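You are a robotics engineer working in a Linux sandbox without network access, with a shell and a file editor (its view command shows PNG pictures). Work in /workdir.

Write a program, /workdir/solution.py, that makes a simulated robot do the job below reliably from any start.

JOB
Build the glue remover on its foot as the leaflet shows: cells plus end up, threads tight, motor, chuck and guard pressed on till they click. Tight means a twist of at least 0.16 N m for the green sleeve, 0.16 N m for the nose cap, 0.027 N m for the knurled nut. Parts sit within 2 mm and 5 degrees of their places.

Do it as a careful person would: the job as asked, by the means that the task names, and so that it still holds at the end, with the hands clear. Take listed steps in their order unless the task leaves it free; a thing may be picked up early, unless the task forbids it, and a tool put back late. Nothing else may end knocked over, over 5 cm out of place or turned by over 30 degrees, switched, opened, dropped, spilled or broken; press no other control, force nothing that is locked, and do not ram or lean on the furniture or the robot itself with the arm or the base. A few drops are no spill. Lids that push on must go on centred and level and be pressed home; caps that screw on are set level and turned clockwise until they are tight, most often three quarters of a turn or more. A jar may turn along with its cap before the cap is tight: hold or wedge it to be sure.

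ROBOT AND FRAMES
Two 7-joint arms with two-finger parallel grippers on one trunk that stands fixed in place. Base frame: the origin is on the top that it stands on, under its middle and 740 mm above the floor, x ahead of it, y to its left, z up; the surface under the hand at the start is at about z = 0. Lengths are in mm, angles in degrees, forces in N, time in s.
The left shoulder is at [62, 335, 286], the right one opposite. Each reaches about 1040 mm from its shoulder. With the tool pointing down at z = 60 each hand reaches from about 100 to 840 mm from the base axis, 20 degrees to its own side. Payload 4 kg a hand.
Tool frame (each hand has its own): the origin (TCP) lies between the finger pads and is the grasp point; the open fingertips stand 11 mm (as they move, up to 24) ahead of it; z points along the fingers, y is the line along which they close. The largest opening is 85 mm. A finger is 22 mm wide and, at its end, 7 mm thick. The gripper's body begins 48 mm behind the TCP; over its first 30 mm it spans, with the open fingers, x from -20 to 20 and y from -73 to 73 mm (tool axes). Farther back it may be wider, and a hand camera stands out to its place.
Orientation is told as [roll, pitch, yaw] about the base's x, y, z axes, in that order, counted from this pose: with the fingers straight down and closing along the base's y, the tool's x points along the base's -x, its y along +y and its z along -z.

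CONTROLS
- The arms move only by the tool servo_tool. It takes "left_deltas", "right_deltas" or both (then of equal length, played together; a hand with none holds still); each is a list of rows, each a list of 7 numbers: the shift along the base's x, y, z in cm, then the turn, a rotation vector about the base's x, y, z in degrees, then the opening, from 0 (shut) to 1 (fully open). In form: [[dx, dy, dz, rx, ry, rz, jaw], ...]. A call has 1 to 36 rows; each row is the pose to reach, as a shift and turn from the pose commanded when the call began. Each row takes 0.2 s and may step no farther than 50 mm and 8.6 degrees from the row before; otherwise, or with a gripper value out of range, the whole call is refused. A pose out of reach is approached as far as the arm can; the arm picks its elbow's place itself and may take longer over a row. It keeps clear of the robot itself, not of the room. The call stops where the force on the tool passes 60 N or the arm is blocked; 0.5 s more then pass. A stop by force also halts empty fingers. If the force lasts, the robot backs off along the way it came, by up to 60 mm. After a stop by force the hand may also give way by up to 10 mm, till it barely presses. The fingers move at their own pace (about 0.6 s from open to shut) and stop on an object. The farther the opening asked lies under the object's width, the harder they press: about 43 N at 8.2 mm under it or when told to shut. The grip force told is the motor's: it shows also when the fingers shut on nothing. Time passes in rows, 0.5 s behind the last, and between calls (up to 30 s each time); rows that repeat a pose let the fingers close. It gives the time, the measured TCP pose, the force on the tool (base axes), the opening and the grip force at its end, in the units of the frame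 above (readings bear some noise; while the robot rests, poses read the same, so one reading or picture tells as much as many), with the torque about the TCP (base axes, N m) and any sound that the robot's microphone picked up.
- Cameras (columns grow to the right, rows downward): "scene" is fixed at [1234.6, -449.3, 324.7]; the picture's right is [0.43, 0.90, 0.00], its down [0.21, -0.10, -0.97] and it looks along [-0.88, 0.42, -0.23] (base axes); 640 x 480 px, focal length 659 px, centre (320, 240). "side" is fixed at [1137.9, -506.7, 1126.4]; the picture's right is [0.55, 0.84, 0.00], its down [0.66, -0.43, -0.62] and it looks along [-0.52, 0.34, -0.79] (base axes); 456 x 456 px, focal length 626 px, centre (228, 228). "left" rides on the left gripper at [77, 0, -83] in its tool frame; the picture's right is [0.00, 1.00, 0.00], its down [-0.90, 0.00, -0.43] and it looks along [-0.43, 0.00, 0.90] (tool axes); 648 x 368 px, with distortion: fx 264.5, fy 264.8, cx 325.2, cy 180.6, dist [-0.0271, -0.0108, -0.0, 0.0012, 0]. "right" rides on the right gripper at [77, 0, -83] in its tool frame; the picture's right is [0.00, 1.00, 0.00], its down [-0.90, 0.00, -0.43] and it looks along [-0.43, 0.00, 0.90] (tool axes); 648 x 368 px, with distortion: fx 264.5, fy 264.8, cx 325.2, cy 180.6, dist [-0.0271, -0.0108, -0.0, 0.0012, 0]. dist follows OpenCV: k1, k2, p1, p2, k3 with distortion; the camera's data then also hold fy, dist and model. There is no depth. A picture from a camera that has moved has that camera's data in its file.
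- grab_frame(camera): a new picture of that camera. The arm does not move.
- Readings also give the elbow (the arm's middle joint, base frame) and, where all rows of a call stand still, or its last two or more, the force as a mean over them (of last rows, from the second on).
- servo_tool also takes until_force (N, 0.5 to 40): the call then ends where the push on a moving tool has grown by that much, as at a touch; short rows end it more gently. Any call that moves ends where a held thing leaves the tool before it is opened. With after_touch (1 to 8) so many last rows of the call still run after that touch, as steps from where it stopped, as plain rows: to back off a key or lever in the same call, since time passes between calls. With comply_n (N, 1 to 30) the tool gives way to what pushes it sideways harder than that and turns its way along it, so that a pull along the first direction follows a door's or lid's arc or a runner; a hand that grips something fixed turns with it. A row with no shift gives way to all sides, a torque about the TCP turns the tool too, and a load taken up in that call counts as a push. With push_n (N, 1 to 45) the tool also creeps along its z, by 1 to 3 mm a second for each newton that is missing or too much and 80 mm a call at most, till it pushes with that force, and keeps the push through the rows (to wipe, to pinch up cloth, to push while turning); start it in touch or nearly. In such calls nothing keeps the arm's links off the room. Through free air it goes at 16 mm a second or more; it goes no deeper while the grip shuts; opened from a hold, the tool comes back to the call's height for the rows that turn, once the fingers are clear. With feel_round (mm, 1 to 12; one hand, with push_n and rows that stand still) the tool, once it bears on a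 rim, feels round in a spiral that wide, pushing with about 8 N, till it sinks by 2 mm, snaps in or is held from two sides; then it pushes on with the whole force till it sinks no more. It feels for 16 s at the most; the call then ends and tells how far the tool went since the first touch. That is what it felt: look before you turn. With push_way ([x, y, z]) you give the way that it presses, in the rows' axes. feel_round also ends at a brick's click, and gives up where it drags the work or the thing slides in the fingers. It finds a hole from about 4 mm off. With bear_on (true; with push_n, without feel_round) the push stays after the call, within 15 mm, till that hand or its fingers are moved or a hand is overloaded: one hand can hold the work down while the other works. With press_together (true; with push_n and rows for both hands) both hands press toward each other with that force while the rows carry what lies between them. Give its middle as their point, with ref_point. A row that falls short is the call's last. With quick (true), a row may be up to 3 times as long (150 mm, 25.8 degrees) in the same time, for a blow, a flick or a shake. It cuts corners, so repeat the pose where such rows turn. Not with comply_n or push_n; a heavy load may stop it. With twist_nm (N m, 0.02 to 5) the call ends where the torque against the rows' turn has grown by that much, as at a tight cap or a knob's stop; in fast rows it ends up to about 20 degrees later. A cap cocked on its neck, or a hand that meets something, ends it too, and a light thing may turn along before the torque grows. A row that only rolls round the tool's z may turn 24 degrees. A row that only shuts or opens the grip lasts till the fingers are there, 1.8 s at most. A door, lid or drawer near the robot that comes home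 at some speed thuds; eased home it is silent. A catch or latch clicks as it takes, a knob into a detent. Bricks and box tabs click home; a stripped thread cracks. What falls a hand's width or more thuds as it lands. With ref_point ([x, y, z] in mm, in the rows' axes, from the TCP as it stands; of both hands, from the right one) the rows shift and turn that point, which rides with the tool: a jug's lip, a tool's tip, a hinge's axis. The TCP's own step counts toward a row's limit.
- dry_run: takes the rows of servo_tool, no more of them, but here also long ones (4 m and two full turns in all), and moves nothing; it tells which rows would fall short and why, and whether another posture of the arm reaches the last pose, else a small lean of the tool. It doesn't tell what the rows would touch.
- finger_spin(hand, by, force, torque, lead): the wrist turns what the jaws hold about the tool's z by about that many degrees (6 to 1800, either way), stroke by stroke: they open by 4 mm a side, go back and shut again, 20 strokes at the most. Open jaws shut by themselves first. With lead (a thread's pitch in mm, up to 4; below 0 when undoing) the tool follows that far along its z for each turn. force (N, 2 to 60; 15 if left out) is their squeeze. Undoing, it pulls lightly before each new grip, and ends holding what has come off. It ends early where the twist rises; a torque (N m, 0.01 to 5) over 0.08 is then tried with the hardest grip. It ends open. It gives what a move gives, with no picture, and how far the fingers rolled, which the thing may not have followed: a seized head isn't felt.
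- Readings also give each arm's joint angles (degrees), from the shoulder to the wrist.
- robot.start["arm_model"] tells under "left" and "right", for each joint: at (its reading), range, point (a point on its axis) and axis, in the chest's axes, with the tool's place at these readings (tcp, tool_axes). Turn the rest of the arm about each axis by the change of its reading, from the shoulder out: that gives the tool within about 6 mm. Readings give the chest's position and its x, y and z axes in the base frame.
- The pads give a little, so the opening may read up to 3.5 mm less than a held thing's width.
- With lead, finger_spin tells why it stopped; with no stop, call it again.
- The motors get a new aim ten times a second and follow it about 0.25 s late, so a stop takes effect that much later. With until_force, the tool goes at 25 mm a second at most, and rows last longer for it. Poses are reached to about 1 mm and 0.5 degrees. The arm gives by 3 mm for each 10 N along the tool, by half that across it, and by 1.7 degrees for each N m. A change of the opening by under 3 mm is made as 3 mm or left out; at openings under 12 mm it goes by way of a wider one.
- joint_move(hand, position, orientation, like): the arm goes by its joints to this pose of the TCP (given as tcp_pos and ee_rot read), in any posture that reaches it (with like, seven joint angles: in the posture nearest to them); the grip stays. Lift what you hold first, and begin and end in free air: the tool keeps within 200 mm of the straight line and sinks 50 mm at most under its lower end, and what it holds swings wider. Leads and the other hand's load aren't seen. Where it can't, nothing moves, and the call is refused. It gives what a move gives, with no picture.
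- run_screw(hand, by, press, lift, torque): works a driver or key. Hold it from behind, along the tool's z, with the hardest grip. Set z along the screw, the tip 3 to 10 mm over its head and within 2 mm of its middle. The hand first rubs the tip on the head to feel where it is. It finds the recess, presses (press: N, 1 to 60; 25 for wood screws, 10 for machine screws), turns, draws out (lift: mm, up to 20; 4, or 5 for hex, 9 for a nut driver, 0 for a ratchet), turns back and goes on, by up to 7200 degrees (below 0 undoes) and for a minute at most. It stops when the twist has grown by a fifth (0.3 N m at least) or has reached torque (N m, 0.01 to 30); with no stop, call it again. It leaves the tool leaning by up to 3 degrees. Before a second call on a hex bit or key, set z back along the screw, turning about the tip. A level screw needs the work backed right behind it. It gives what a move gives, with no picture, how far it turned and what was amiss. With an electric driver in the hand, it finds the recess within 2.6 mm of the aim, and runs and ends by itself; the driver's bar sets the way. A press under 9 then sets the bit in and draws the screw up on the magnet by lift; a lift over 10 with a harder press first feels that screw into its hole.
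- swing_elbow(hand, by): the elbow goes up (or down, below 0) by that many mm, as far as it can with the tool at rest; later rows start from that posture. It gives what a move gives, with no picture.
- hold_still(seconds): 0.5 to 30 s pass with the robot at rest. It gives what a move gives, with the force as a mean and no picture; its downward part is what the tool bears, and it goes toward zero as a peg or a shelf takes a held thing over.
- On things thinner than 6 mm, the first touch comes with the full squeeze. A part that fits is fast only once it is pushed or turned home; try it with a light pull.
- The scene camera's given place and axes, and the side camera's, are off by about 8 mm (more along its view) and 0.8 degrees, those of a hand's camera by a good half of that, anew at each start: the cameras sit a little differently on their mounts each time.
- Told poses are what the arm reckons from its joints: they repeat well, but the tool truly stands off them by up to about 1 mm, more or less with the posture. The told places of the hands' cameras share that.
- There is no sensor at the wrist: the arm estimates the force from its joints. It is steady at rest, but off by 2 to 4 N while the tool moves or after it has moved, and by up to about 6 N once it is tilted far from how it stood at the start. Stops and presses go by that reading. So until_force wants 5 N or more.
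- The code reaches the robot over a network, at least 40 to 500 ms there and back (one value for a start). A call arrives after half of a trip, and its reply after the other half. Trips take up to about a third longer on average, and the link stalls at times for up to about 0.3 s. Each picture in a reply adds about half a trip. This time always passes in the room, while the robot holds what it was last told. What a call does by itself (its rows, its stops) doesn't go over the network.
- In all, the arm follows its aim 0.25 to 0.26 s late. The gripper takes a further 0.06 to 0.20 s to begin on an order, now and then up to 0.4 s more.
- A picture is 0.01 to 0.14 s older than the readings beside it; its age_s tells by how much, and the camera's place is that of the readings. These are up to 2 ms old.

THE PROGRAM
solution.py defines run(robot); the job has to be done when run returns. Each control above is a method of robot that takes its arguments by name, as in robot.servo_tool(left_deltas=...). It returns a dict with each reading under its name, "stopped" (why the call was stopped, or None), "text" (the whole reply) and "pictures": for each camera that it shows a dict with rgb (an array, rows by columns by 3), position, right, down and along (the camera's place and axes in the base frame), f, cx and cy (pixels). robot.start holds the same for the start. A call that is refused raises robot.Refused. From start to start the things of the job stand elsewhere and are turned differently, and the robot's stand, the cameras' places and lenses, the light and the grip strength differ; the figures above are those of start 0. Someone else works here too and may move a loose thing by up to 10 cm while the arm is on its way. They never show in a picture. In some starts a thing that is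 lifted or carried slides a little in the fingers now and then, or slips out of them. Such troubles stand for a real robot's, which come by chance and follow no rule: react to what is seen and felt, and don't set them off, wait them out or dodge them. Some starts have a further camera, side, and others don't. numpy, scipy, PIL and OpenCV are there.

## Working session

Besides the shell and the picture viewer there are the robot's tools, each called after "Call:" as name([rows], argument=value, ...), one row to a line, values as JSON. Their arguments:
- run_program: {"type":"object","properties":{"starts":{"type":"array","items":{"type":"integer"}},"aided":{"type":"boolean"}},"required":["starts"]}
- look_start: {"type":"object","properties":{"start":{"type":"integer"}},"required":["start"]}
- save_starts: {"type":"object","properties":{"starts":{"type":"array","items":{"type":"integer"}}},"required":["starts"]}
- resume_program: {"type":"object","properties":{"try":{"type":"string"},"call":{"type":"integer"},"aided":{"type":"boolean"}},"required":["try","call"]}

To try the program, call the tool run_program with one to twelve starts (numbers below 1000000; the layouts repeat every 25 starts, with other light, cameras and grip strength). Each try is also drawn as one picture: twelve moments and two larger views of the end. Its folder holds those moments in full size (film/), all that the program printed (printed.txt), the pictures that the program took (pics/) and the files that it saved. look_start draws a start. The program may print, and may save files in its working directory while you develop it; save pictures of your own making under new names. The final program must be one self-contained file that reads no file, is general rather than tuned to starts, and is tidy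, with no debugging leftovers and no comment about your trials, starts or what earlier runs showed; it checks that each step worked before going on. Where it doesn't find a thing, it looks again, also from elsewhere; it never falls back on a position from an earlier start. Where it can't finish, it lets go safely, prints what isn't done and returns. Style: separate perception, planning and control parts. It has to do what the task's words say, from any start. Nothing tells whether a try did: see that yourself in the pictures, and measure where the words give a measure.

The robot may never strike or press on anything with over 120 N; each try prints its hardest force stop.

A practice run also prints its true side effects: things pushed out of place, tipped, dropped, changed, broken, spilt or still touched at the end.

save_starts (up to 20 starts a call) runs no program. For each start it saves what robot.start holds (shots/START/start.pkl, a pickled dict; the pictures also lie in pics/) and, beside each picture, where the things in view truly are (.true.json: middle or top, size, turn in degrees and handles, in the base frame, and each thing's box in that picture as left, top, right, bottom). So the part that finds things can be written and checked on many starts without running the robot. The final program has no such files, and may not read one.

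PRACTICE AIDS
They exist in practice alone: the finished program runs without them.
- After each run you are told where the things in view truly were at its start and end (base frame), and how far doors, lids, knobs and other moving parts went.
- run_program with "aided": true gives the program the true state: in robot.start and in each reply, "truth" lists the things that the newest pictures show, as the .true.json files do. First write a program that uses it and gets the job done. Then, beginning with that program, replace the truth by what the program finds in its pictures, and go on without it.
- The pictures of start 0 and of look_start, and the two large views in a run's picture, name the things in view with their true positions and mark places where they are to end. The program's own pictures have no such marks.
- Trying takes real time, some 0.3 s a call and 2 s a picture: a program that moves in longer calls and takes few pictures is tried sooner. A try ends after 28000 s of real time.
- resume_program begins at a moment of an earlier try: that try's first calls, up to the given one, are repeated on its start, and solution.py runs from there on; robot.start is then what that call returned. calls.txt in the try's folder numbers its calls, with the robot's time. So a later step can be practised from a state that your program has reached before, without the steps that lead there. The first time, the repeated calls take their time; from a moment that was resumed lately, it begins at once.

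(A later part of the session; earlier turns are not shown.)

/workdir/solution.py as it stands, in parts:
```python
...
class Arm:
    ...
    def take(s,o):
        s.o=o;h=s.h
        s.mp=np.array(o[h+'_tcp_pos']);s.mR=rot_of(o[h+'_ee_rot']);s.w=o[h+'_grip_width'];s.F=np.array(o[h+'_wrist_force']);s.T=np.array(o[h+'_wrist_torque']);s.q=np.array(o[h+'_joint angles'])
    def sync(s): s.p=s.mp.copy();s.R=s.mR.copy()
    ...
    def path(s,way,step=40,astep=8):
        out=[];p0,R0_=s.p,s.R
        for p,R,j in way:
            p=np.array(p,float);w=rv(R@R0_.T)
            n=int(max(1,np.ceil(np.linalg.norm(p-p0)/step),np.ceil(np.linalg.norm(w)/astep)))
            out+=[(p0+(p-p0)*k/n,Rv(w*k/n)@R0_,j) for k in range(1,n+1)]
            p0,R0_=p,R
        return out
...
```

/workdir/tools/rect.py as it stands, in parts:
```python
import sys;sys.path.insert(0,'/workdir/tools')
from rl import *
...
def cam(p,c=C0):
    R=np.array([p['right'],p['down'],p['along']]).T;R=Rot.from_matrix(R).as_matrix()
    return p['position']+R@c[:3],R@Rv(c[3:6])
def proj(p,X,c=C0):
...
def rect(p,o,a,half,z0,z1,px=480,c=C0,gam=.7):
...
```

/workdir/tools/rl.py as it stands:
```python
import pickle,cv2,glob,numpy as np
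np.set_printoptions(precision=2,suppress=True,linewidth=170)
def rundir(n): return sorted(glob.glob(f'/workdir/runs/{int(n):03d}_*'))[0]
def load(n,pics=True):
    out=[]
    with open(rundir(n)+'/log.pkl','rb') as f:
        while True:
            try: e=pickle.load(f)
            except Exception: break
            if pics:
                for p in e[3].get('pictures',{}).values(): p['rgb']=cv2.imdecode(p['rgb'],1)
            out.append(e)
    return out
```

View /workdir/v/a.png

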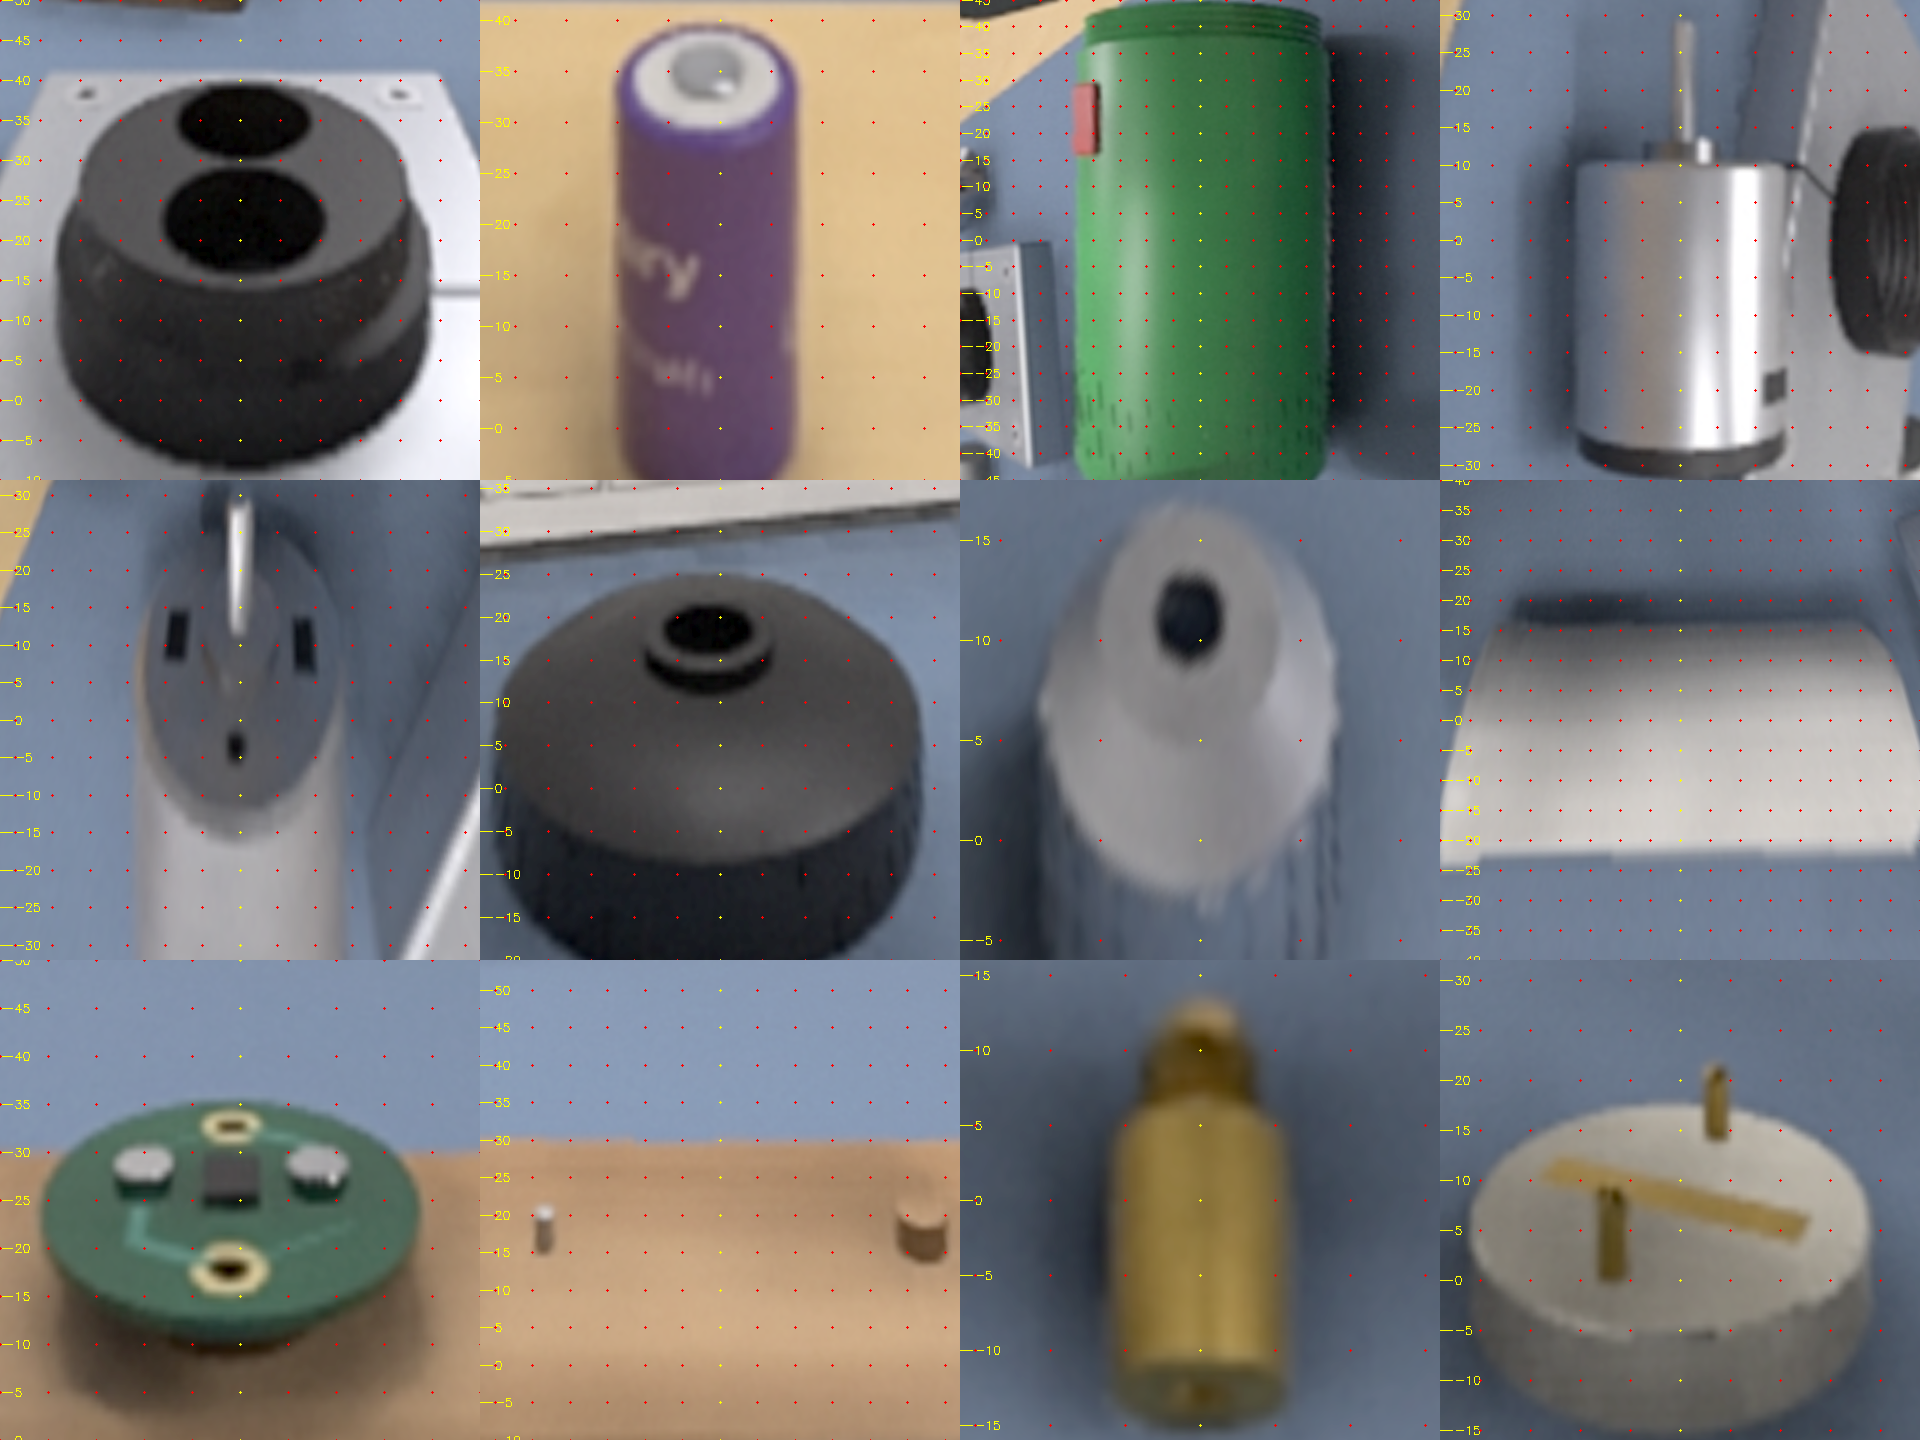

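```bash
cd /workdir; mkdir -p src
cat > src/10_geometry.py <<'E'
# ======================================================================================
# Geometry
# ======================================================================================

X, Y, Z = np.eye(3)
TOOL_DOWN = np.diag([-1.0, 1.0, -1.0])


def unit(v):
    v = np.asarray(v, float)
    return v / np.maximum(np.linalg.norm(v, axis=-1, keepdims=True), 1e-12)


def norm(v):
    return np.linalg.norm(v, axis=-1)


def turn(rotvec):
    """Rotation matrix of a rotation vector in degrees."""
    return Rotation.from_rotvec(np.array(rotvec, float), degrees=True).as_matrix()


def rotvec(R):
    return Rotation.from_matrix(R).as_rotvec(degrees=True)


def heading(v):
    return float(np.degrees(np.arctan2(v[1], v[0])))


def wrap(angle, period=360.0):
    return (angle + period / 2) % period - period / 2


def angle_between(a, b):
    return float(np.degrees(np.arccos(np.clip(unit(a) @ unit(b), -1, 1))))


def swing(a, b):
    """The smallest rotation that takes direction a to direction b."""
    axis = np.cross(a, b)
    if norm(axis) < 1e-9:
        axis = np.cross(a, X if abs(unit(a)[0]) < 0.9 else Y)
    return turn(unit(axis) * angle_between(a, b))


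class Pose:
    """A place p and axes R (columns). Poses chain with @, and map points when called."""

    def __init__(self, p=(0, 0, 0), R=None):
        self.p = np.array(p, float)
        self.R = np.eye(3) if R is None else np.array(R, float)

    def __matmul__(self, other):
        return Pose(self(other.p), self.R @ other.R)

    def __call__(self, points):
        return np.asarray(points, float) @ self.R.T + self.p

    def __repr__(self):
        return "(%.1f, %.1f, %.1f)" % tuple(self.p)

    @property
    def axis(self):
        return self.R[:, 2]

    @property
    def yaw(self):
        return heading(self.R[:, 0])

    def inv(self):
        return Pose(-self.p @ self.R, self.R.T)

    def local(self, points):
        return (np.asarray(points, float) - self.p) @ self.R

    def shifted(self, shift):
        return Pose(self.p + shift, self.R)

    def turned(self, R, about=None):
        about = self.p if about is None else about
        return Pose(about + R @ (self.p - about), R @ self.R)

    def toward(self, other, share):
        return Pose(self.p + share * (other.p - self.p), turn(share * rotvec(other.R @ self.R.T)) @ self.R)

    def gap(self, other):
        """Distance and angle to another pose."""
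        return float(norm(other.p - self.p)), float(norm(rotvec(other.R @ self.R.T)))


def upright(p, yaw=0.0):
    return Pose(p, turn(Z * yaw))
E
cat > src/20_shapes.py <<'E'
# ======================================================================================
# Shapes of the things
# ======================================================================================

class Lathe:
    """A turned solid. Each row (r, z, colour) of the profile begins a face; the rows run
    from the bottom round the outside to the top."""

    GRAIN = 0.1

    def __init__(self, profile, at=(0.0, 0.0)):
        self.rz = np.array([row[:2] for row in profile], float)
        self.colours = [row[2] for row in profile]
        self.at = np.array([*at, 0.0])
        along = np.roll(self.rz, -1, 0) - self.rz
        self.normals = unit(np.stack([along[:, 1], -along[:, 0]], 1))
        self.low = self.rz[:, 1].min() - 1
        width, height = int((self.rz[:, 0].max() + 1) / self.GRAIN), int((np.ptp(self.rz[:, 1]) + 2) / self.GRAIN)
        section = np.zeros((height, width), np.uint8)
        cv2.fillPoly(section, [np.round((self.rz - [0, self.low]) / self.GRAIN).astype(np.int32)], 1)
        self.section = cv2.erode(section, np.ones((5, 5), np.uint8)).astype(bool)

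    def contains(self, points):
        points = points - self.at
        col = (np.hypot(points[..., 0], points[..., 1]) / self.GRAIN + 0.5).astype(int)
        row = ((points[..., 2] - self.low) / self.GRAIN + 0.5).astype(int)
        return self.section[row.clip(0, self.section.shape[0] - 1), col.clip(0, self.section.shape[1] - 1)]

    def _ring(self, r, z, spacing):
        count = int(np.clip(2 * np.pi * r / spacing, 12, 120)) // 2 * 2
        angle = (np.arange(count) + 0.5) * 2 * np.pi / count
        out = np.stack([np.cos(angle), np.sin(angle), 0 * angle], 1)
        return self.at + r * out + z * Z, out, 2 * np.pi * r / count

    def edges(self, eye, spacing):
        """Rims and side lines that face the eye, as (points, tangents, weights)."""
        found = []
        for i, (r, z) in enumerate(self.rz):
            if r > 0:
                points, out, length = self._ring(r, z, spacing)
                sight = unit(eye - points)
                before, after = (((n[0] * out + n[1] * Z) * sight).sum(1) for n in self.normals[[i - 1, i]])
                fold = np.linalg.det(self.normals[[i - 1, i]])
                inner = 1.0 if self.colours[i - 1] != self.colours[i] else 0.3 * abs(fold)
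                weight = np.where((before > 0) & (after > 0), inner, ((before > 0) != (after > 0)) * (fold > 0))
                found.append((points, np.cross(Z, out), weight * length))
            end = self.rz[(i + 1) % len(self.rz)]
            normal, e = self.normals[i], eye - self.at
            if normal[0] > 0.2 and r > 0 and np.hypot(*e[:2]) > 1e-6:
                cosine = (normal[0] * r + normal[1] * (z - e[2])) / (normal[0] * np.hypot(*e[:2]))
                if abs(cosine) < 1:
                    length = norm(end - self.rz[i])
                    count = max(1, round(length / spacing))
                    share = (np.arange(count)[:, None] + 0.5) / count
                    for side in (-1, 1):
                        out = turn(Z * (heading(e) + side * np.degrees(np.arccos(cosine))))[:, 0]
                        a, b = self.at + r * out + z * Z, self.at + end[0] * out + end[1] * Z
                        found.append((a + share * (b - a), np.tile(unit(b - a), (count, 1)),
                                      np.full(count, length / count)))
        return found

    def faces(self, spacing):
        """Samples of the surface, as (points, normals, areas, colour)."""
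        found = []
        for i, start in enumerate(self.rz):
            along = self.rz[(i + 1) % len(self.rz)] - start
            count = max(1, round(norm(along) / spacing))
            for share in (np.arange(count) + 0.5) / count:
                r, z = start + share * along
                if r > 0:
                    points, out, length = self._ring(r, z, spacing)
                    found.append((points, self.normals[i, 0] * out + self.normals[i, 1] * Z,
                                  np.full(len(points), length * norm(along) / count), self.colours[i]))
        return found


class Slab:
    """A box of one colour, with its middle at a pose."""

    def __init__(self, size, pose, colour):
        self.half, self.pose, self.colour = np.array(size, float) / 2, pose, colour

    def contains(self, points):
        return (np.abs(self.pose.local(points)) < self.half - 0.2).all(-1)

    def edges(self, eye, spacing):
        found, e = [], self.pose.local(eye)
        for k, (a, b) in itertools.product(range(3), itertools.product((-1, 1), repeat=2)):
            i, j = (k + 1) % 3, (k + 2) % 3
            facing = int(a * e[i] > self.half[i]) + int(b * e[j] > self.half[j])
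            if facing:
                count = int(np.clip(2 * self.half[k] / spacing, 1, 50))
                points = np.zeros((count, 3))
                points[:, i], points[:, j] = a * self.half[i], b * self.half[j]
                points[:, k] = ((np.arange(count) + 0.5) / count * 2 - 1) * self.half[k]
                found.append((self.pose(points), np.tile(self.pose.R[:, k], (count, 1)),
                              np.full(count, 2 * self.half[k] / count * (1.0 if facing == 1 else 0.6))))
        return found

    def faces(self, spacing):
        found = []
        counts = np.clip(np.round(2 * self.half / spacing), 1, 24).astype(int)
        for k, side in itertools.product(range(3), (-1, 1)):
            ticks = [[side] if i == k else (np.arange(n) + 0.5) / n * 2 - 1 for i, n in enumerate(counts)]
            points = self.pose(np.array(list(itertools.product(*ticks))) * self.half)
            area = 4 * self.half.prod() / self.half[k] / len(points)
            found.append((points, np.tile(side * self.pose.R[:, k], (len(points), 1)),
                          np.full(len(points), area), self.colour))
        return found


def disc(r, low, high, colour, at=(0.0, 0.0)):
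    return Lathe([(0, low, colour), (r, low, colour), (r, high, colour), (0, high, colour)], at)


class Shape:
    """Solids, and circles drawn on their tops: marks are (x, y, z, r, weight)."""

    MARCH = np.array([0.7, 1.3, 2, 3, 4, 5.5, 7, 9, 11, 13.5, 16, 19, 22, 26, 30, 35, 41, 48, 56, 66, 78])

    def __init__(self, solids, marks=(), spacing=2.0):
        self.solids, self.marks, self.spacing = solids, marks, spacing
        faces = [face for solid in solids for face in solid.faces(spacing * 1.3)]
        self.points, self.normals, self.areas = (np.concatenate([f[k] for f in faces]) for k in range(3))
        self.colours = np.concatenate([np.full(len(f[0]), COLOURS.index(f[3])) for f in faces])
        self.low, self.high = self.points.min(0), self.points.max(0)
        self.middle = (self.low + self.high) / 2
        self.reach = float(norm(self.points - self.middle).max())

    def contains(self, points):
        return np.any([solid.contains(points) for solid in self.solids], 0)

    def hides(self, points, eye):
        """Which points this shape hides from the eye."""
        probes = points[:, None] + unit(eye - points)[:, None] * self.MARCH[:, None]
        return self.contains(probes).any(1)

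    def outline(self, eye):
        """Edges seen from the eye: points, tangents and weights, in the shape's frame."""
        found = [edge for solid in self.solids for edge in solid.edges(eye, self.spacing)]
        for x, y, z, r, weight in self.marks:
            if eye[2] > z:
                count = int(np.clip(6 * r, 12, 40)) // 2 * 2
                angle = np.arange(count) * 2 * np.pi / count
                out = np.stack([np.cos(angle), np.sin(angle), 0 * angle], 1)
                found.append(([x, y, z] + r * out, np.cross(Z, out), np.full(count, weight * 2 * np.pi * r / count)))
        points, tangents, weights = (np.concatenate([f[k] for f in found]) for k in range(3))
        keep = weights > 0.01
        keep[keep] = ~self.hides(points[keep], eye)
        return points[keep], tangents[keep], weights[keep]

    def skin(self, eye):
        """Surface samples seen from the eye: points, colours and weights."""
        facing = (self.normals * unit(eye - self.points)).sum(1)
        keep = facing > 0.35
        keep[keep] = ~self.hides(self.points[keep], eye)
        return self.points[keep], self.colours[keep], (self.areas * facing)[keep]
E
cat > src/25_parts.py <<'E'
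COLOURS = ["any", "purple", "white", "metal", "black", "brass", "green", "pine", "orange", "wood"]

PLATE_TOP, BLOCK_TOP, BOARD_REST = 14.0, 16.0, 25.0
SCREWS = np.array([[x, y, PLATE_TOP + 0.4] for x in (-45.0, 45.0) for y in (-28.0, 28.0)])
POCKET_OFFSET, PIN_OFFSET = 9.3, 13.0

FOOT = Shape(
    [Slab((110, 76, PLATE_TOP), Pose(Z * PLATE_TOP / 2), "metal"),
     Lathe([(0, 14, "black"), (23, 14, "black"), (23, 20, "black"), (20.5, 20, "black"),
            (20.5, 29, "black"), (0, 29, "black")])],
    [(*screw, 1.6, 3.0) for screw in SCREWS] + [(side * POCKET_OFFSET, 0, 29, 9.0, 0.5) for side in (-1, 1)], 3.0)
CELL = Shape(
    [Lathe([(0, 0, "metal"), (8.75, 0, "purple"), (8.75, 34, "purple"), (7.0, 34, "white"), (3.5, 34, "metal"),
            (3.5, 35, "metal"), (0, 35, "metal")])], spacing=1.6)
BRIDGE = Shape(
    [disc(20, 0, 8, "white")] + [disc(1.25, 8, 16, "brass", (0, side * PIN_OFFSET)) for side in (-1, 1)]
    + [Slab((28, 5, 0.2), Pose(Z * 8.1), "brass")])
BOARD = Shape(
    [disc(19.5, 0, 1.6, "pine")],
    [(0, side * PIN_OFFSET, 1.6, r, 1.5) for side in (-1, 1) for r in (1.7, 3.5)]
    + [(side * 9, 0, 3.6, 3.0, 1.0) for side in (-1, 1)])
CUP = Shape(
    [Lathe([(0, 0, "orange"), (19.5, 0, "orange"), (19.5, 15, "orange"), (14.2, 15, "orange"),
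            (14.2, 5, "orange"), (0, 5, "orange")])],
    [(0, side * PIN_OFFSET, 5, 1.6, 2.0) for side in (-1, 1)])
MOTOR = Shape(
    [Lathe([(0, 0, "black"), (13.75, 0, "black"), (13.75, 2.5, "metal"), (13.75, 38, "metal"), (5, 38, "metal"),
            (5, 41, "metal"), (1.15, 41, "metal"), (1.15, 57, "metal"), (0, 57, "metal")])])
SLEEVE = Shape(
    [Lathe([(21, 0, "green"), (23, 0, "green"), (23, 72, "green"), (21.5, 72, "green"), (21.5, 78, "green"),
            (20.3, 78, "green")])], spacing=3.0)
CAP = Shape(
    [Lathe([(22, 0, "black"), (24, 0, "black"), (24, 9, "black"), (7, 16.5, "black"), (7, 19, "black"),
            (5, 19, "black"), (5, 14, "black"), (22, 7, "black")])])
CHUCK = Shape(
    [Lathe([(1.2, 0, "brass"), (6, 0, "brass"), (6, 16, "brass"), (4, 16, "brass"), (4, 22, "brass"),
            (2.8, 24, "brass"), (1.6, 24, "brass")])], spacing=1.2)
ROD = Shape([disc(1.5, 0, 50, "metal")], spacing=1.5)
NUT = Shape(
    [Lathe([(4.2, 0, "metal"), (7, 0, "metal"), (7, 8, "metal"), (4.3, 12, "metal"), (1.7, 12, "black"),
            (1.7, 10, "black"), (4.2, 7, "black")])], spacing=1.0)
GUARD = Shape(
    [Lathe([(7.2, 0, "white"), (10, 0, "white"), (9.3, 5, "white"), (9.3, 68, "white"), (7.5, 70, "white"),
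            (0, 70, "white"), (0, 68, "white"), (7.2, 68, "white")])])
BLOCK = Shape([Slab((220, 56, BLOCK_TOP), Pose(Z * BLOCK_TOP / 2), "wood")], spacing=5.0)
E
cat > src/30_vision.py <<'E'
# ======================================================================================
# Perception: pictures, and fitting shapes to them
# ======================================================================================

def fingertip(width):
    """How far the fingertips stand ahead of the TCP at this opening."""
    return 24.3 - 57.3 + np.sqrt(57.3 ** 2 - (width / 2 - 5) ** 2)


def finger_boxes(width):
    """Lower and upper corners of boxes round the hand's +y half, in the tool frame."""
    tip, inner = fingertip(width), width / 2
    return np.array([[[-11.8, inner - 0.6, tip - 40], [11.8, inner + 14.5, tip + 1]],
                     [[-20, inner - 5, tip - 62], [20, inner + 34, tip - 35]],
                     [[-24, -1, -110], [24, 76, -44]]])


class View:
    """A picture with its camera. For a hand camera, tool and width tell where the fingers are."""

    def __init__(self, picture, mount=None, tool=None, width=None):
        axes = np.array([picture["right"], picture["down"], picture["along"]], float).T
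        self.told = Pose(picture["position"], Rotation.from_matrix(axes).as_matrix())
        self.camera = self.told if mount is None else self.told @ mount
        self.focal = np.array([picture["f"], picture.get("fy", picture["f"])], float)
        self.centre = np.array([picture["cx"], picture["cy"]], float)
        self.lens = np.array(picture.get("dist", np.zeros(5)), float)
        self.rgb = np.asarray(picture["rgb"])[..., :3].astype(np.float32)
        self.size = np.array(self.rgb.shape[1::-1])
        self.tool, self.width = tool, width
        self._slopes = {}

    def _distort(self, xy):
        k1, k2, p1, p2, k3 = self.lens[:5]
        x, y = xy[..., 0], xy[..., 1]
        r2 = np.minimum(x * x + y * y, 3.0)
        gain = 1 + r2 * (k1 + r2 * (k2 + r2 * k3))
        return np.stack([x * gain + 2 * p1 * x * y + p2 * (r2 + 2 * x * x),
                         y * gain + p1 * (r2 + 2 * y * y) + 2 * p2 * x * y], -1)

    def project(self, points, camera=None):
        local = (camera or self.camera).local(points)
        return self._distort(local[..., :2] / np.maximum(local[..., 2:], 1.0)) * self.focal + self.centre

    def rays(self, pixels):
        seen = (np.asarray(pixels, float) - self.centre) / self.focal
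        xy = seen.copy()
        for _ in range(8):
            xy += seen - self._distort(xy)
        return unit(np.concatenate([xy, np.ones_like(xy[..., :1])], -1) @ self.camera.R.T)

    def at_height(self, pixels, z):
        rays = self.rays(pixels)
        return self.camera.p + rays * ((z - self.camera.p[2]) / np.minimum(rays[..., 2:], -1e-3))

    def jacobian(self, points):
        """Pixels per mm of shift, for each point: (n, 2, 3)."""
        here = self.project(points)
        return np.stack([self.project(points + 0.1 * e) - here for e in np.eye(3)], -1) / 0.1

    def scale(self, point):
        """Pixels per mm at a point."""
        return self.focal[0] / max(self.camera.local(point)[2], 1.0)

    def sees(self, points, border=4):
        """Which points lie in the picture and aren't behind the hand."""
        pixels = self.project(points)
        seen = ((pixels > border) & (pixels < self.size - 1 - border)).all(-1) & (self.camera.local(points)[:, 2] > 20)
        if self.tool is not None:
            eye = self.tool.local(self.camera.p)
            for mirror in ([1, 1, 1], [1, -1, 1]):
                ray = (self.tool.local(points) - eye) * mirror
                ray[np.abs(ray) < 1e-6] = 1e-6
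                cuts = (finger_boxes(self.width)[:, :, None] - eye * mirror) / ray
                enter, leave = cuts.min(1).max(-1), cuts.max(1).min(-1)
                seen &= ~((enter < leave) & (enter < 1) & (leave > 0)).any(0)
        return seen

    def slopes(self, blur=0.0):
        """Edge strength (0 to 1) times the cosine and sine of twice the edge's normal angle."""
        if blur not in self._slopes:
            if blur:
                self._slopes[blur] = cv2.GaussianBlur(self.slopes(), (0, 0), blur)
            else:
                level = cv2.GaussianBlur(np.log(self.rgb + 18), (0, 0), 0.7)
                grey = level.mean(2, keepdims=True)
                level = 2.0 * (level - grey) + 0.6 * grey
                gx, gy = (cv2.Scharr(level, -1, *d) / 32 for d in ((1, 0), (0, 1)))
                field = np.dstack([(gx * gx - gy * gy).sum(2), 2 * (gx * gy).sum(2)])
                size = np.sqrt(norm(field)) + 1e-6
                ridge = (size / cv2.dilate(size, np.ones((3, 3), np.uint8))) ** 2
                self._slopes[0.0] = field * (ridge / (size * size + 0.035 ** 2))[..., None]
        return self._slopes[blur]


def sample(image, pixels):
    """Bilinear look-up; pixels has the shape (n, m, 2)."""
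    return cv2.remap(image, pixels.astype(np.float32), None, cv2.INTER_LINEAR, borderMode=cv2.BORDER_CONSTANT)


def unhidden(view, points, others):
    seen = view.sees(points)
    for shape, pose in others:
        seen &= ~shape.hides(pose.local(points), pose.local(view.camera.p))
    return seen


def outline_in(view, shape, pose, others=()):
    """The shape's visible edges: points, pixels, normals in the picture and weights."""
    points, tangents, weights = shape.outline(pose.local(view.camera.p))
    points, tangents = pose(points), tangents @ pose.R.T
    seen = unhidden(view, points, others) & (points[:, 2] > -0.5)
    points, tangents, weights = points[seen], tangents[seen], weights[seen]
    pixels = view.project(points)
    along = (view.project(points + 0.1 * tangents) - pixels) / 0.1
    return points, pixels, unit(along) @ [[0, 1], [-1, 0]], weights * norm(along)


def edge_support(view, pixels, normals, blur=0.0):
    """How well edges in the picture agree with these normals; pixels has the shape (n, m, 2)."""
    double = np.stack([normals[:, 0] ** 2 - normals[:, 1] ** 2, 2 * normals[:, 0] * normals[:, 1]], -1)
    return (sample(view.slopes(blur), pixels) * double[:, None]).sum(-1)


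def edge_score(views, shape, pose, others=()):
    got = total = 0.0
    for view in views:
        _, pixels, normals, weights = outline_in(view, shape, pose, others)
        if len(pixels):
            near = pixels[:, None] + np.array([-0.5, 0, 0.5])[:, None] * normals[:, None]
            got += weights @ edge_support(view, near, normals).max(1)
            total += weights.sum()
    return got / (total + 10.0)


def nearest_edges(view, pixels, normals, reach):
    """For each pixel, the offset along its normal of the likeliest edge, and that edge's strength."""
    step = 0.5
    offsets = np.arange(-reach - 1, reach + 1.01, step)
    tangents = normals @ [[0, 1], [-1, 0]]
    line = pixels[:, None] + offsets[:, None] * normals[:, None]
    colour = sum(sample(view.rgb, line + side * tangents[:, None]) for side in (-0.7, 0, 0.7)) / 3
    slope = norm(colour[:, 2:] - colour[:, :-2]) / (np.sqrt(colour[:, 1:-1].mean((1, 2)))[:, None] + 4)
    slope = gaussian_filter1d(slope, 0.8, axis=1, mode="nearest")
    mid, low, high, offsets = slope[:, 1:-1], slope[:, :-2], slope[:, 2:], offsets[2:-2]
    strength = mid * mid / (mid * mid + 0.7 ** 2) * ((mid >= low) & (mid > high))
    best = (strength * np.sqrt(mid) * np.exp(-(offsets / reach) ** 2)).argmax(1)
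    rows = np.arange(len(best))
    mid, low, high = mid[rows, best], low[rows, best], high[rows, best]
    return offsets[best] + step * (0.5 * (high - low) / np.maximum(2 * mid - low - high, 1e-6)).clip(-1, 1), \
        strength[rows, best]


def refine(views, shape, pose, freedom, axes=None, prior=None, others=(), reaches=(4, 3, 2, 2, 1.5, 1.5)):
    """Fit a shape's pose to edges. freedom gives how far it may be expected to shift (3 values)
    and turn (3 values) from the prior pose, along the given axes, about its middle."""
    axes = np.eye(3) if axes is None else axes
    prior = prior or pose
    firmness = 1 / np.maximum(np.array(freedom, float), 1e-3) ** 2
    for reach in reaches:
        middle = pose(shape.middle)
        rows, misses, weights = [], [], []
        for view in views:
            points, pixels, normals, weight = outline_in(view, shape, pose, others)
            if len(points):
                offset, strength = nearest_edges(view, pixels, normals, reach)
                pull = np.einsum("ni,nij->nj", normals, view.jacobian(points))
                rows.append(np.hstack([pull @ axes, np.radians(np.cross(points - middle, pull)) @ axes]))
                misses.append(offset)
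                weights.append(weight * strength / 8)
        if not rows:
            break
        rows, misses, weights = np.vstack(rows), np.concatenate(misses), np.concatenate(weights)
        drift = np.r_[(middle - prior(shape.middle)) @ axes, rotvec(pose.R @ prior.R.T) @ axes]
        step = np.zeros(6)
        for width in reach * np.array([1.0, 0.6, 0.4, 0.3]):
            trust = weights / (1 + ((misses - rows @ step) / width) ** 2) ** 2 / 0.3 ** 2
            step = np.linalg.solve((rows.T * trust) @ rows + np.diag(firmness),
                                   (rows.T * trust) @ misses - firmness * drift)
        pose = pose.turned(turn(axes @ step[3:]), middle).shifted(axes @ step[:3])
    return pose
E
cat > src/00_head.py <<'E'
"""Builds the glue remover on its foot. Lengths are in mm, angles in degrees, forces in N."""

import itertools

import cv2
import numpy as np
from scipy.ndimage import gaussian_filter1d
from scipy.optimize import least_squares
from scipy.spatial.transform import Rotation
E
cat > tools/build.py <<'E'
import sys,glob
# build.py [extra files...]: src + extras -> solution.py
def source(extra=()): return '\n\n\n'.join(open(f).read().strip('\n') for f in sorted(glob.glob('/workdir/src/*.py'))+list(extra))+'\n'
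if __name__=='__main__':
    s=source(sys.argv[1:]);compile(s,'solution.py','exec');open('/workdir/solution.py','w').write(s);print(len(s.split('\n')),'lines')
E
cat > tools/dev.py <<'E'
import sys,time;sys.path.insert(0,'/workdir/tools')
from rl import *
import build
open('/tmp/devsrc.py','w').write(build.source())
exec(compile(build.source(),'/tmp/devsrc.py','exec'))
M0=Pose([0.52,5.79,4.9],turn([-0.21,0.13,-0.13]))
def tool_of(o,h): return Pose(o[h+'_tcp_pos'],Rotation.from_euler('xyz',o[h+'_ee_rot'],degrees=True).as_matrix()@TOOL_DOWN)
def views_of(n,h='right',mount=M0):
    V=[];last=None
    for k,name,kw,o,dt in load(n):
        if h+'_tcp_pos' in o: last=o
        if k and h in o['pictures']:
            v=View(o['pictures'][h],mount,tool_of(last,h),last[h+'_grip_width']);v.call=k;v.truth=o.get('truth');V.append(v)
    return V
def draw(v,items,centre=None,half=None,px=380,gam=.75,label='',others=()):
    if centre is None: centre=items[0][1](items[0][0].middle)
    half=half or items[0][0].reach*1.25
    c=v.project(np.array(centre,float));s=px/2/(half*v.scale(centre))
    A=np.array([[s,0,px/2-s*c[0]],[0,s,px/2-s*c[1]]])
    im=cv2.warpAffine(v.rgb,A,(px,px),flags=cv2.INTER_CUBIC);im=(255*(im.clip(0,255)/255)**gam).astype(np.uint8)[...,::-1].copy()
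    for sh,po in items:
        _,u,n,w=outline_in(v,sh,po,others)
        for a in u@A[:,:2].T+A[:,2]: cv2.circle(im,(int(a[0]*16),int(a[1]*16)),14,(0,0,255),-1,cv2.LINE_AA,4)
    cv2.putText(im,label,(3,14),0,.45,(0,255,255),1);return im
def save(ims,cols,f='/workdir/v/a.png'):
    ims=list(ims)
    while len(ims)%cols: ims.append(ims[0]*0)
    cv2.imwrite(f,np.vstack([np.hstack(ims[i:i+cols]) for i in range(0,len(ims),cols)]))
def lie(shape,c,yaw):
    R=turn(Z*yaw)@turn(Y*90);return Pose(np.array(c,float)-R@shape.middle,R)
E
cat > /tmp/a.py <<'E'
exec(open('/workdir/tools/dev.py').read())
V=views_of(7)
G={'foot':(FOOT,upright([399.4,-35.2,0])),'cell':(CELL,upright([306,-209,0])),'bridge':(BRIDGE,upright([88,158,0],36)),'board':(BOARD,upright([549,-14,25],-11)),'cup':(CUP,upright([152,-142,0],-91)),'motor':(MOTOR,lie(MOTOR,[424,-105,13.75],-158)),'sleeve':(SLEEVE,lie(SLEEVE,[218,-68,23],-100)),'cap':(CAP,upright([317,134,0])),'chuck':(CHUCK,lie(CHUCK,[749,-109,6],58)),'rod':(ROD,upright([706,-43,3])),'nut':(NUT,upright([332,71,0])),'guard':(GUARD,lie(GUARD,[446,48,9.5],-21))}
ims=[]
for n,(s,p) in G.items():
    vs=[v for v in V if v.sees(p(s.middle)[None],30)[0] and norm(v.camera.p-p(s.middle))<260];vs.sort(key=lambda v:norm(v.camera.p-p(s.middle)))
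    t=time.time();q=refine(vs,s,p,[3,3,1,1,1,5]);print(n,len(vs),q(s.middle),q.p[2].round(2),rotvec(q.R@p.R.T),round(edge_score(vs,s,q),2),round(time.time()-t,2))
    for v in vs[:2]: ims.append(draw(v,[(s,q)],px=320,label=n))
save(ims,6)
E
python3 /tmp/a.py
```

```text
foot 8 [399.08 -35.44  14.79] 0.29 [ 0.71 -0.27 -0.03] 0.54 0.43
cell 4 [ 304.77 -209.13   17.95] 0.45 [-0.25  0.15 -0.01] 0.76 0.16
bridge 4 [ 87.25 157.32   8.04] 0.04 [-0.46 -1.18  0.18] 0.79 0.2
board 8 [548.27 -14.35  25.93] 25.13 [-0.15  0.55  0.27] 0.74 0.29
cup 2 [ 151.12 -142.16    8.17] 0.67 [0.32 1.02 4.68] 0.69 0.06
motor 6 [ 423.37 -105.38   14.02] 13.58 [-0.33  0.82 -0.24] 0.56 0.11
sleeve 2 [217.05 -69.    23.14] 23.33 [ 0.27 -0.06 -0.14] 0.7 0.03
cap 3 [315.76 133.36  10.16] 0.66 [ 0.61 -1.01 -0.01] 0.56 0.13
chuck 8 [ 748.19 -109.55    5.98] 6.08 [-0.4   0.26 -0.6 ] 0.69 0.29
rod 8 [705.13 -43.62  27.63] 2.64 [-1.82  0.02  0.07] 0.52 0.1
nut 4 [331.25  70.55   6.47] 0.47 [-0.39 -1.26 -0.02] 0.53 0.07
guard 8 [446.5   47.76   9.66] 9.32 [-0.18 -0.52  1.87] -0.02 0.13
```

View /workdir/v/a.png

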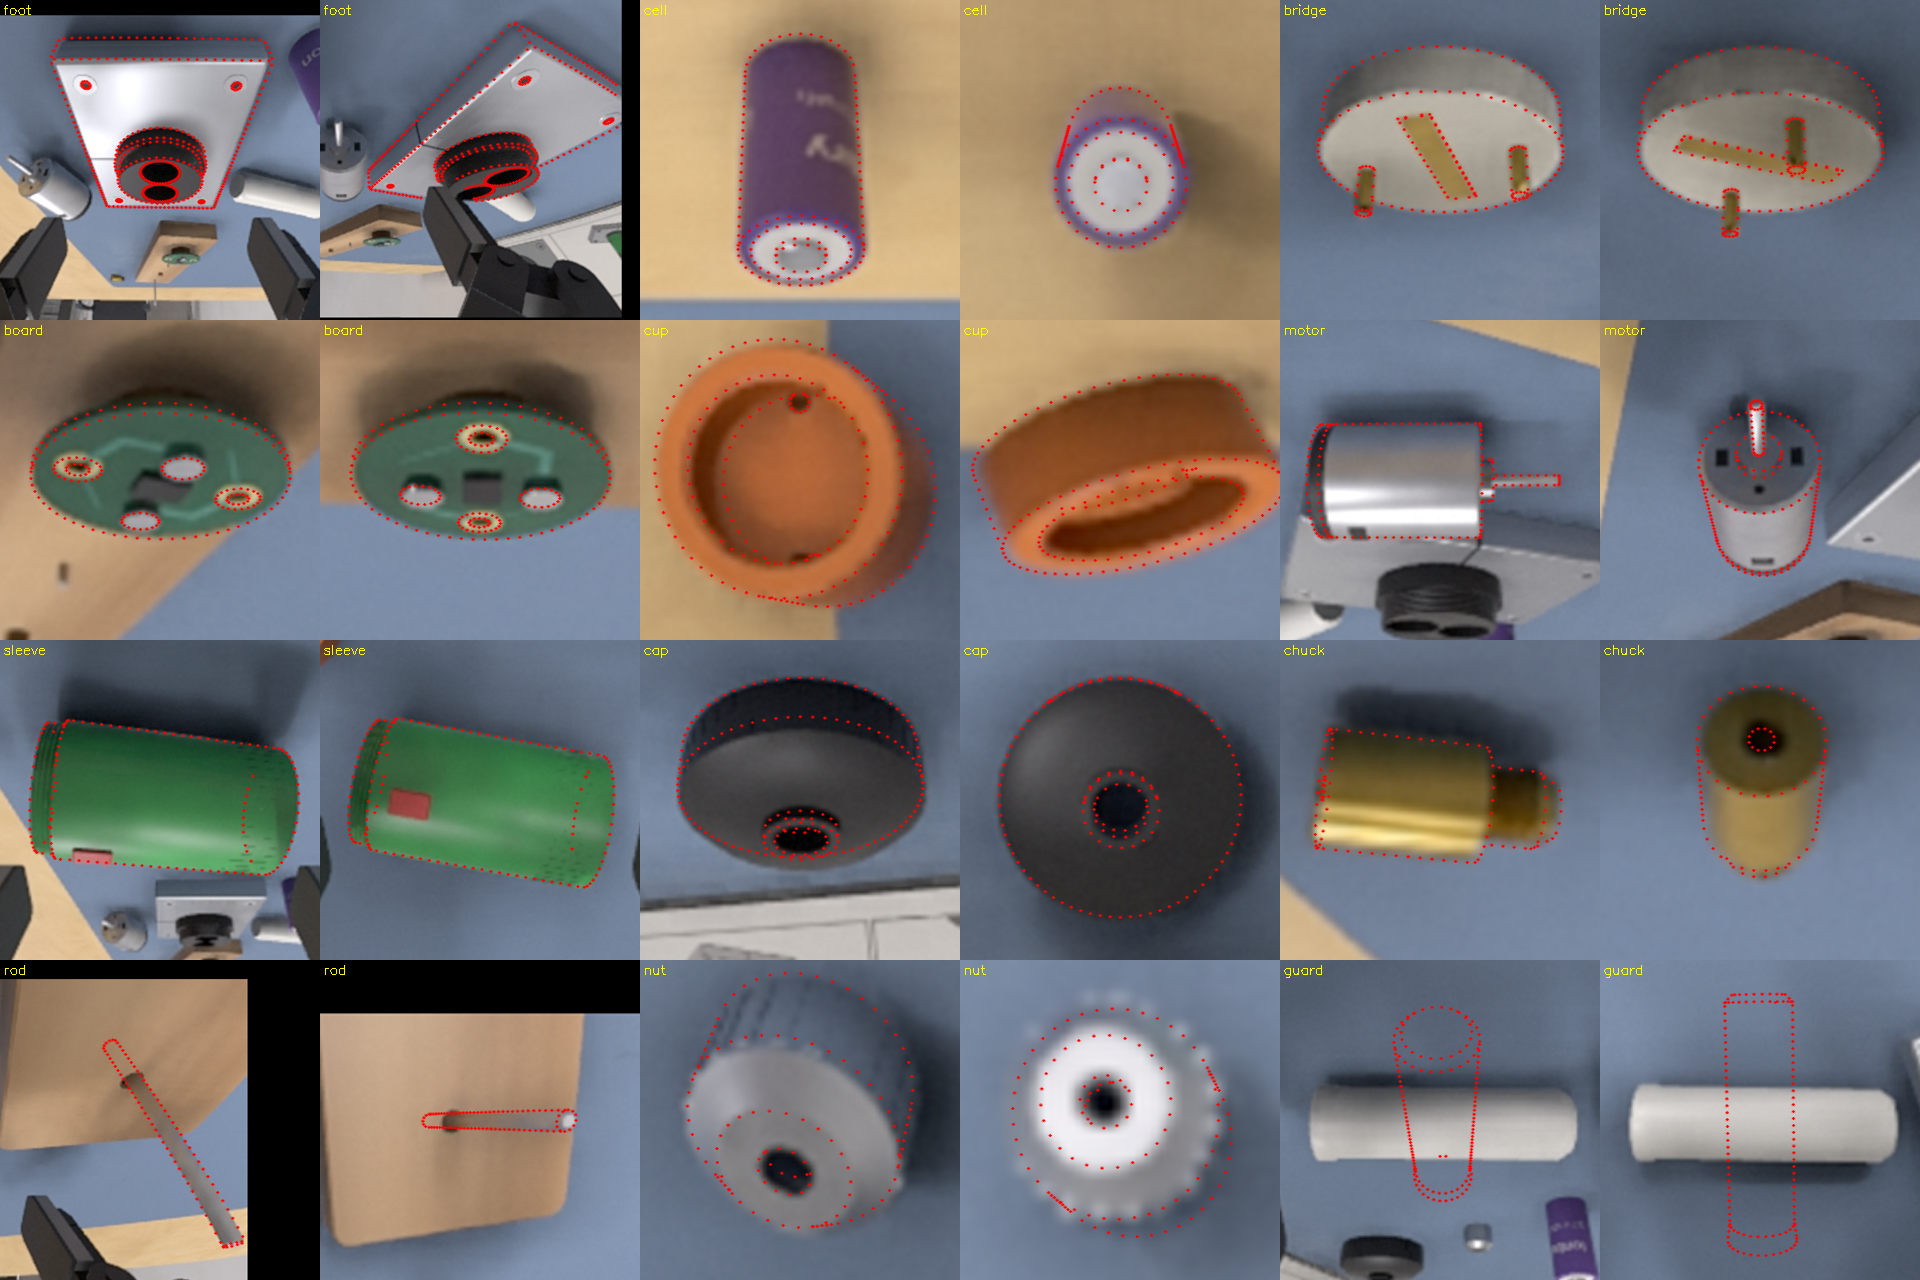

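```bash
cd /workdir
python3 - <<'E'
s=open('src/20_shapes.py').read()
s=s.replace("""    MARCH = np.array([0.7, 1.3, 2, 3, 4, 5.5, 7, 9, 11, 13.5, 16, 19, 22, 26, 30, 35, 41, 48, 56, 66, 78])

""","")
s=s.replace("""        self.reach = float(norm(self.points - self.middle).max())
""","""        self.reach = float(norm(self.points - self.middle).max())
        self.march = np.linspace(0.7, 2 * self.reach, 50)
""").replace("self.MARCH","self.march")
open('src/20_shapes.py','w').write(s)
s=open('src/25_parts.py').read()
s=s.replace('(24, 9, "black"), (7, 16.5','(24, 11.5, "black"), (7, 16.5').replace('(7, 8, "metal"), (4.3, 12','(7, 9, "metal"), (4.0, 12')
open('src/25_parts.py','w').write(s)
E
cat > tools/dims.py <<'E'
def fitdims(vs,shape,pose,k=0,free=[2,2,.01,.01,.01,3],others=(),it=4):
    """fit r,z of the vertices of solid k, and the marks"""
    for _ in range(it):
        la=shape.solids[k];nv=len(la.rz);nm=len(shape.marks);A=[];b=[];W=[]
        pose=refine(vs,shape,pose,free,others=others)
        for v in vs:
            q=refine([v],shape,pose,[.3,.3,.2,.01,.01,.01],others=others,reaches=(2,1.5))
            pts,pix,nr,w=outline_in(v,shape,q,others)
            if not len(pts): continue
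            off,st=nearest_edges(v,pix,nr,2.5);pull=np.einsum('ni,nij->nj',nr,v.jacobian(pts))@q.R
            lo=q.local(pts);r=np.hypot(*lo[:,:2].T);out=np.c_[unit(lo[:,:2]),0*r]
            for i in range(len(pts)):
                row=np.zeros(2*nv+4*nm);x=np.array([r[i],lo[i,2]]);hit=False
                for j,m in enumerate(shape.marks):
                    d=lo[i]-m[:3]
                    if abs(d[2])<1e-3 and abs(norm(d)-m[3])<1e-3: row[2*nv+4*j:2*nv+4*j+4]=[*pull[i],pull[i]@unit(d)];hit=True;break
                for j in range(nv if not hit else 0):
                    a,c=la.rz[j],la.rz[(j+1)%nv];t=np.clip((x-a)@(c-a)/((c-a)@(c-a)),0,1)
                    if norm(a+t*(c-a)-x)<1e-3:
                        g=np.array([pull[i]@out[i],pull[i,2]]);row[2*j:2*j+2]+=g*(1-t);jj=(j+1)%nv;row[2*jj:2*jj+2]+=g*t;hit=True;break
                if hit: A.append(row);b.append(off[i]);W.append(w[i]*st[i])
        A,b,W=map(np.array,(A,b,W));x=np.zeros(A.shape[1])
        for wd in(2,1,.6,.6):
            t=W/(1+((b-A@x)/wd)**2)**2;H=(A.T*t)@A+np.eye(len(x))*25;x=np.linalg.solve(H,(A.T*t)@b)
        rz=la.rz+x[:2*nv].reshape(-1,2);so=list(shape.solids);so[k]=Lathe([(max(a,0),c,col) for (a,c),col in zip(rz,la.colours)])
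        shape=Shape(so,[(*(np.array(m[:4])+x[2*nv+4*j:2*nv+4*j+4]),m[4]) for j,m in enumerate(shape.marks)],shape.spacing)
    print('  ',[(round(float(a),2),round(float(c),2)) for a,c in rz],[tuple(round(float(a),2) for a in m[:4]) for m in shape.marks])
    return shape,pose
E
cat > /tmp/a.py <<'E'
exec(open('/workdir/tools/dev.py').read());exec(open('/workdir/tools/dims.py').read())
V=views_of(7);V5=views_of(5)[:17]
G={'foot':(FOOT,upright([399.4,-35.2,.3])),'cell':(CELL,upright([305,-209,.3])),'bridge':(BRIDGE,upright([87.3,157.3,.2],36)),'board':(BOARD,upright([548.3,-14.3,25.2],-11)),'cup':(CUP,upright([151,-142,.3],-91)),'motor':(MOTOR,lie(MOTOR,[423.4,-105.4,14.05],-158)),'sleeve':(SLEEVE,lie(SLEEVE,[217,-69,23.2],-100)),'cap':(CAP,upright([316,133.4,.3])),'chuck':(CHUCK,lie(CHUCK,[748.2,-109.5,6.1],58)),'nut':(NUT,upright([331.3,70.5,.3])),'guard':(GUARD,lie(GUARD,[445.5,47.5,9.8],-111))}
ims=[]
for n,(s,p) in G.items():
    vs=[v for v in V+(V5 if n!='guard' else []) if v.sees(p(s.middle)[None],30)[0] and norm(v.camera.p-p(s.middle))<260];vs.sort(key=lambda v:norm(v.camera.p-p(s.middle)));vs=vs[:12]
    print(n,len(vs),end='');s,q=fitdims(vs,s,p,1 if n=='foot' else 0,[2,2,.01,.01,.01,3] if n!='guard' else[2,2,.5,1,1,3])
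    if n in('foot','cup','guard','nut','cap','chuck'):
        for v in vs[:3]: ims.append(draw(v,[(s,q)],px=300,label=n,half=30 if n=='foot' else None,centre=q([0,0,22]) if n=='foot' else None))
save(ims,6)
E
python3 /tmp/a.py
```

```text
foot 12   [(-0.0, 14.0), (22.89, 13.15), (23.01, 21.23), (20.05, 20.7), (20.21, 29.17), (0.0, 29.0)] [(-45.24, -28.18, 13.61, 1.56), (-45.3, 28.14, 13.62, 1.53), (45.22, -28.17, 13.66, 1.47), (45.29, 28.18, 13.65, 1.47), (-9.68, -0.02, 29.31, 9.29), (9.67, 0.0, 29.37, 9.29)]
cell 4   [(0.0, -0.0), (8.77, 0.51), (9.0, 33.65), (7.03, 33.93), (3.43, 33.91), (3.5, 34.95), (0.0, 35.0)] []
bridge 4   [(-0.0, -0.0), (19.52, -0.05), (19.64, 7.75), (0.0, 8.28)] []
board 12   [(0.0, 0.0), (19.43, -0.11), (19.5, 1.55), (0.0, 1.6)] [(0.13, -13.05, 1.64, 1.65), (0.13, -13.04, 1.63, 3.46), (-0.08, 13.0, 1.61, 1.61), (-0.09, 13.05, 1.6, 3.46), (-8.98, -0.09, 4.29, 3.02), (9.09, 0.06, 4.25, 3.05)]
cup 2   [(-0.0, -0.0), (19.03, -0.0), (19.24, 15.31), (14.19, 14.66), (14.28, 4.98), (0.0, 5.0)] [(-0.01, -13.58, 5.2, 1.54), (-0.01, 13.19, 4.96, 1.4)]
motor 12   [(0.0, -0.0), (13.41, -0.05), (13.93, 3.67), (13.87, 37.13), (5.0, 37.87), (5.05, 40.69), (1.35, 40.96), (1.49, 56.54), (-0.0, 57.0)] []
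sleeve 2   [(21.0, 0.0), (23.14, 0.08), (23.16, 72.1), (21.98, 72.01), (21.7, 77.87), (20.3, 78.0)] []
cap 3   [(22.0, 0.0), (23.94, -0.08), (24.02, 11.57), (6.7, 16.58), (7.44, 18.67), (5.37, 18.73), (5.04, 13.94), (22.0, 7.0)] []
chuck 8   [(1.37, -0.1), (5.78, -0.04), (5.58, 16.14), (3.71, 16.0), (3.82, 21.93), (2.91, 23.91), (1.6, 24.0)] []
nut 12   [(4.69, 0.14), (7.23, 0.42), (7.02, 8.87), (4.51, 11.92), (1.59, 11.89), (2.17, 10.39), (4.2, 7.0)] []
guard 8   [(7.2, 0.0), (10.09, -0.02), (9.3, 5.12), (9.22, 67.64), (7.31, 70.17), (0.0, 70.0), (0.0, 68.0), (7.2, 68.0)] []
```

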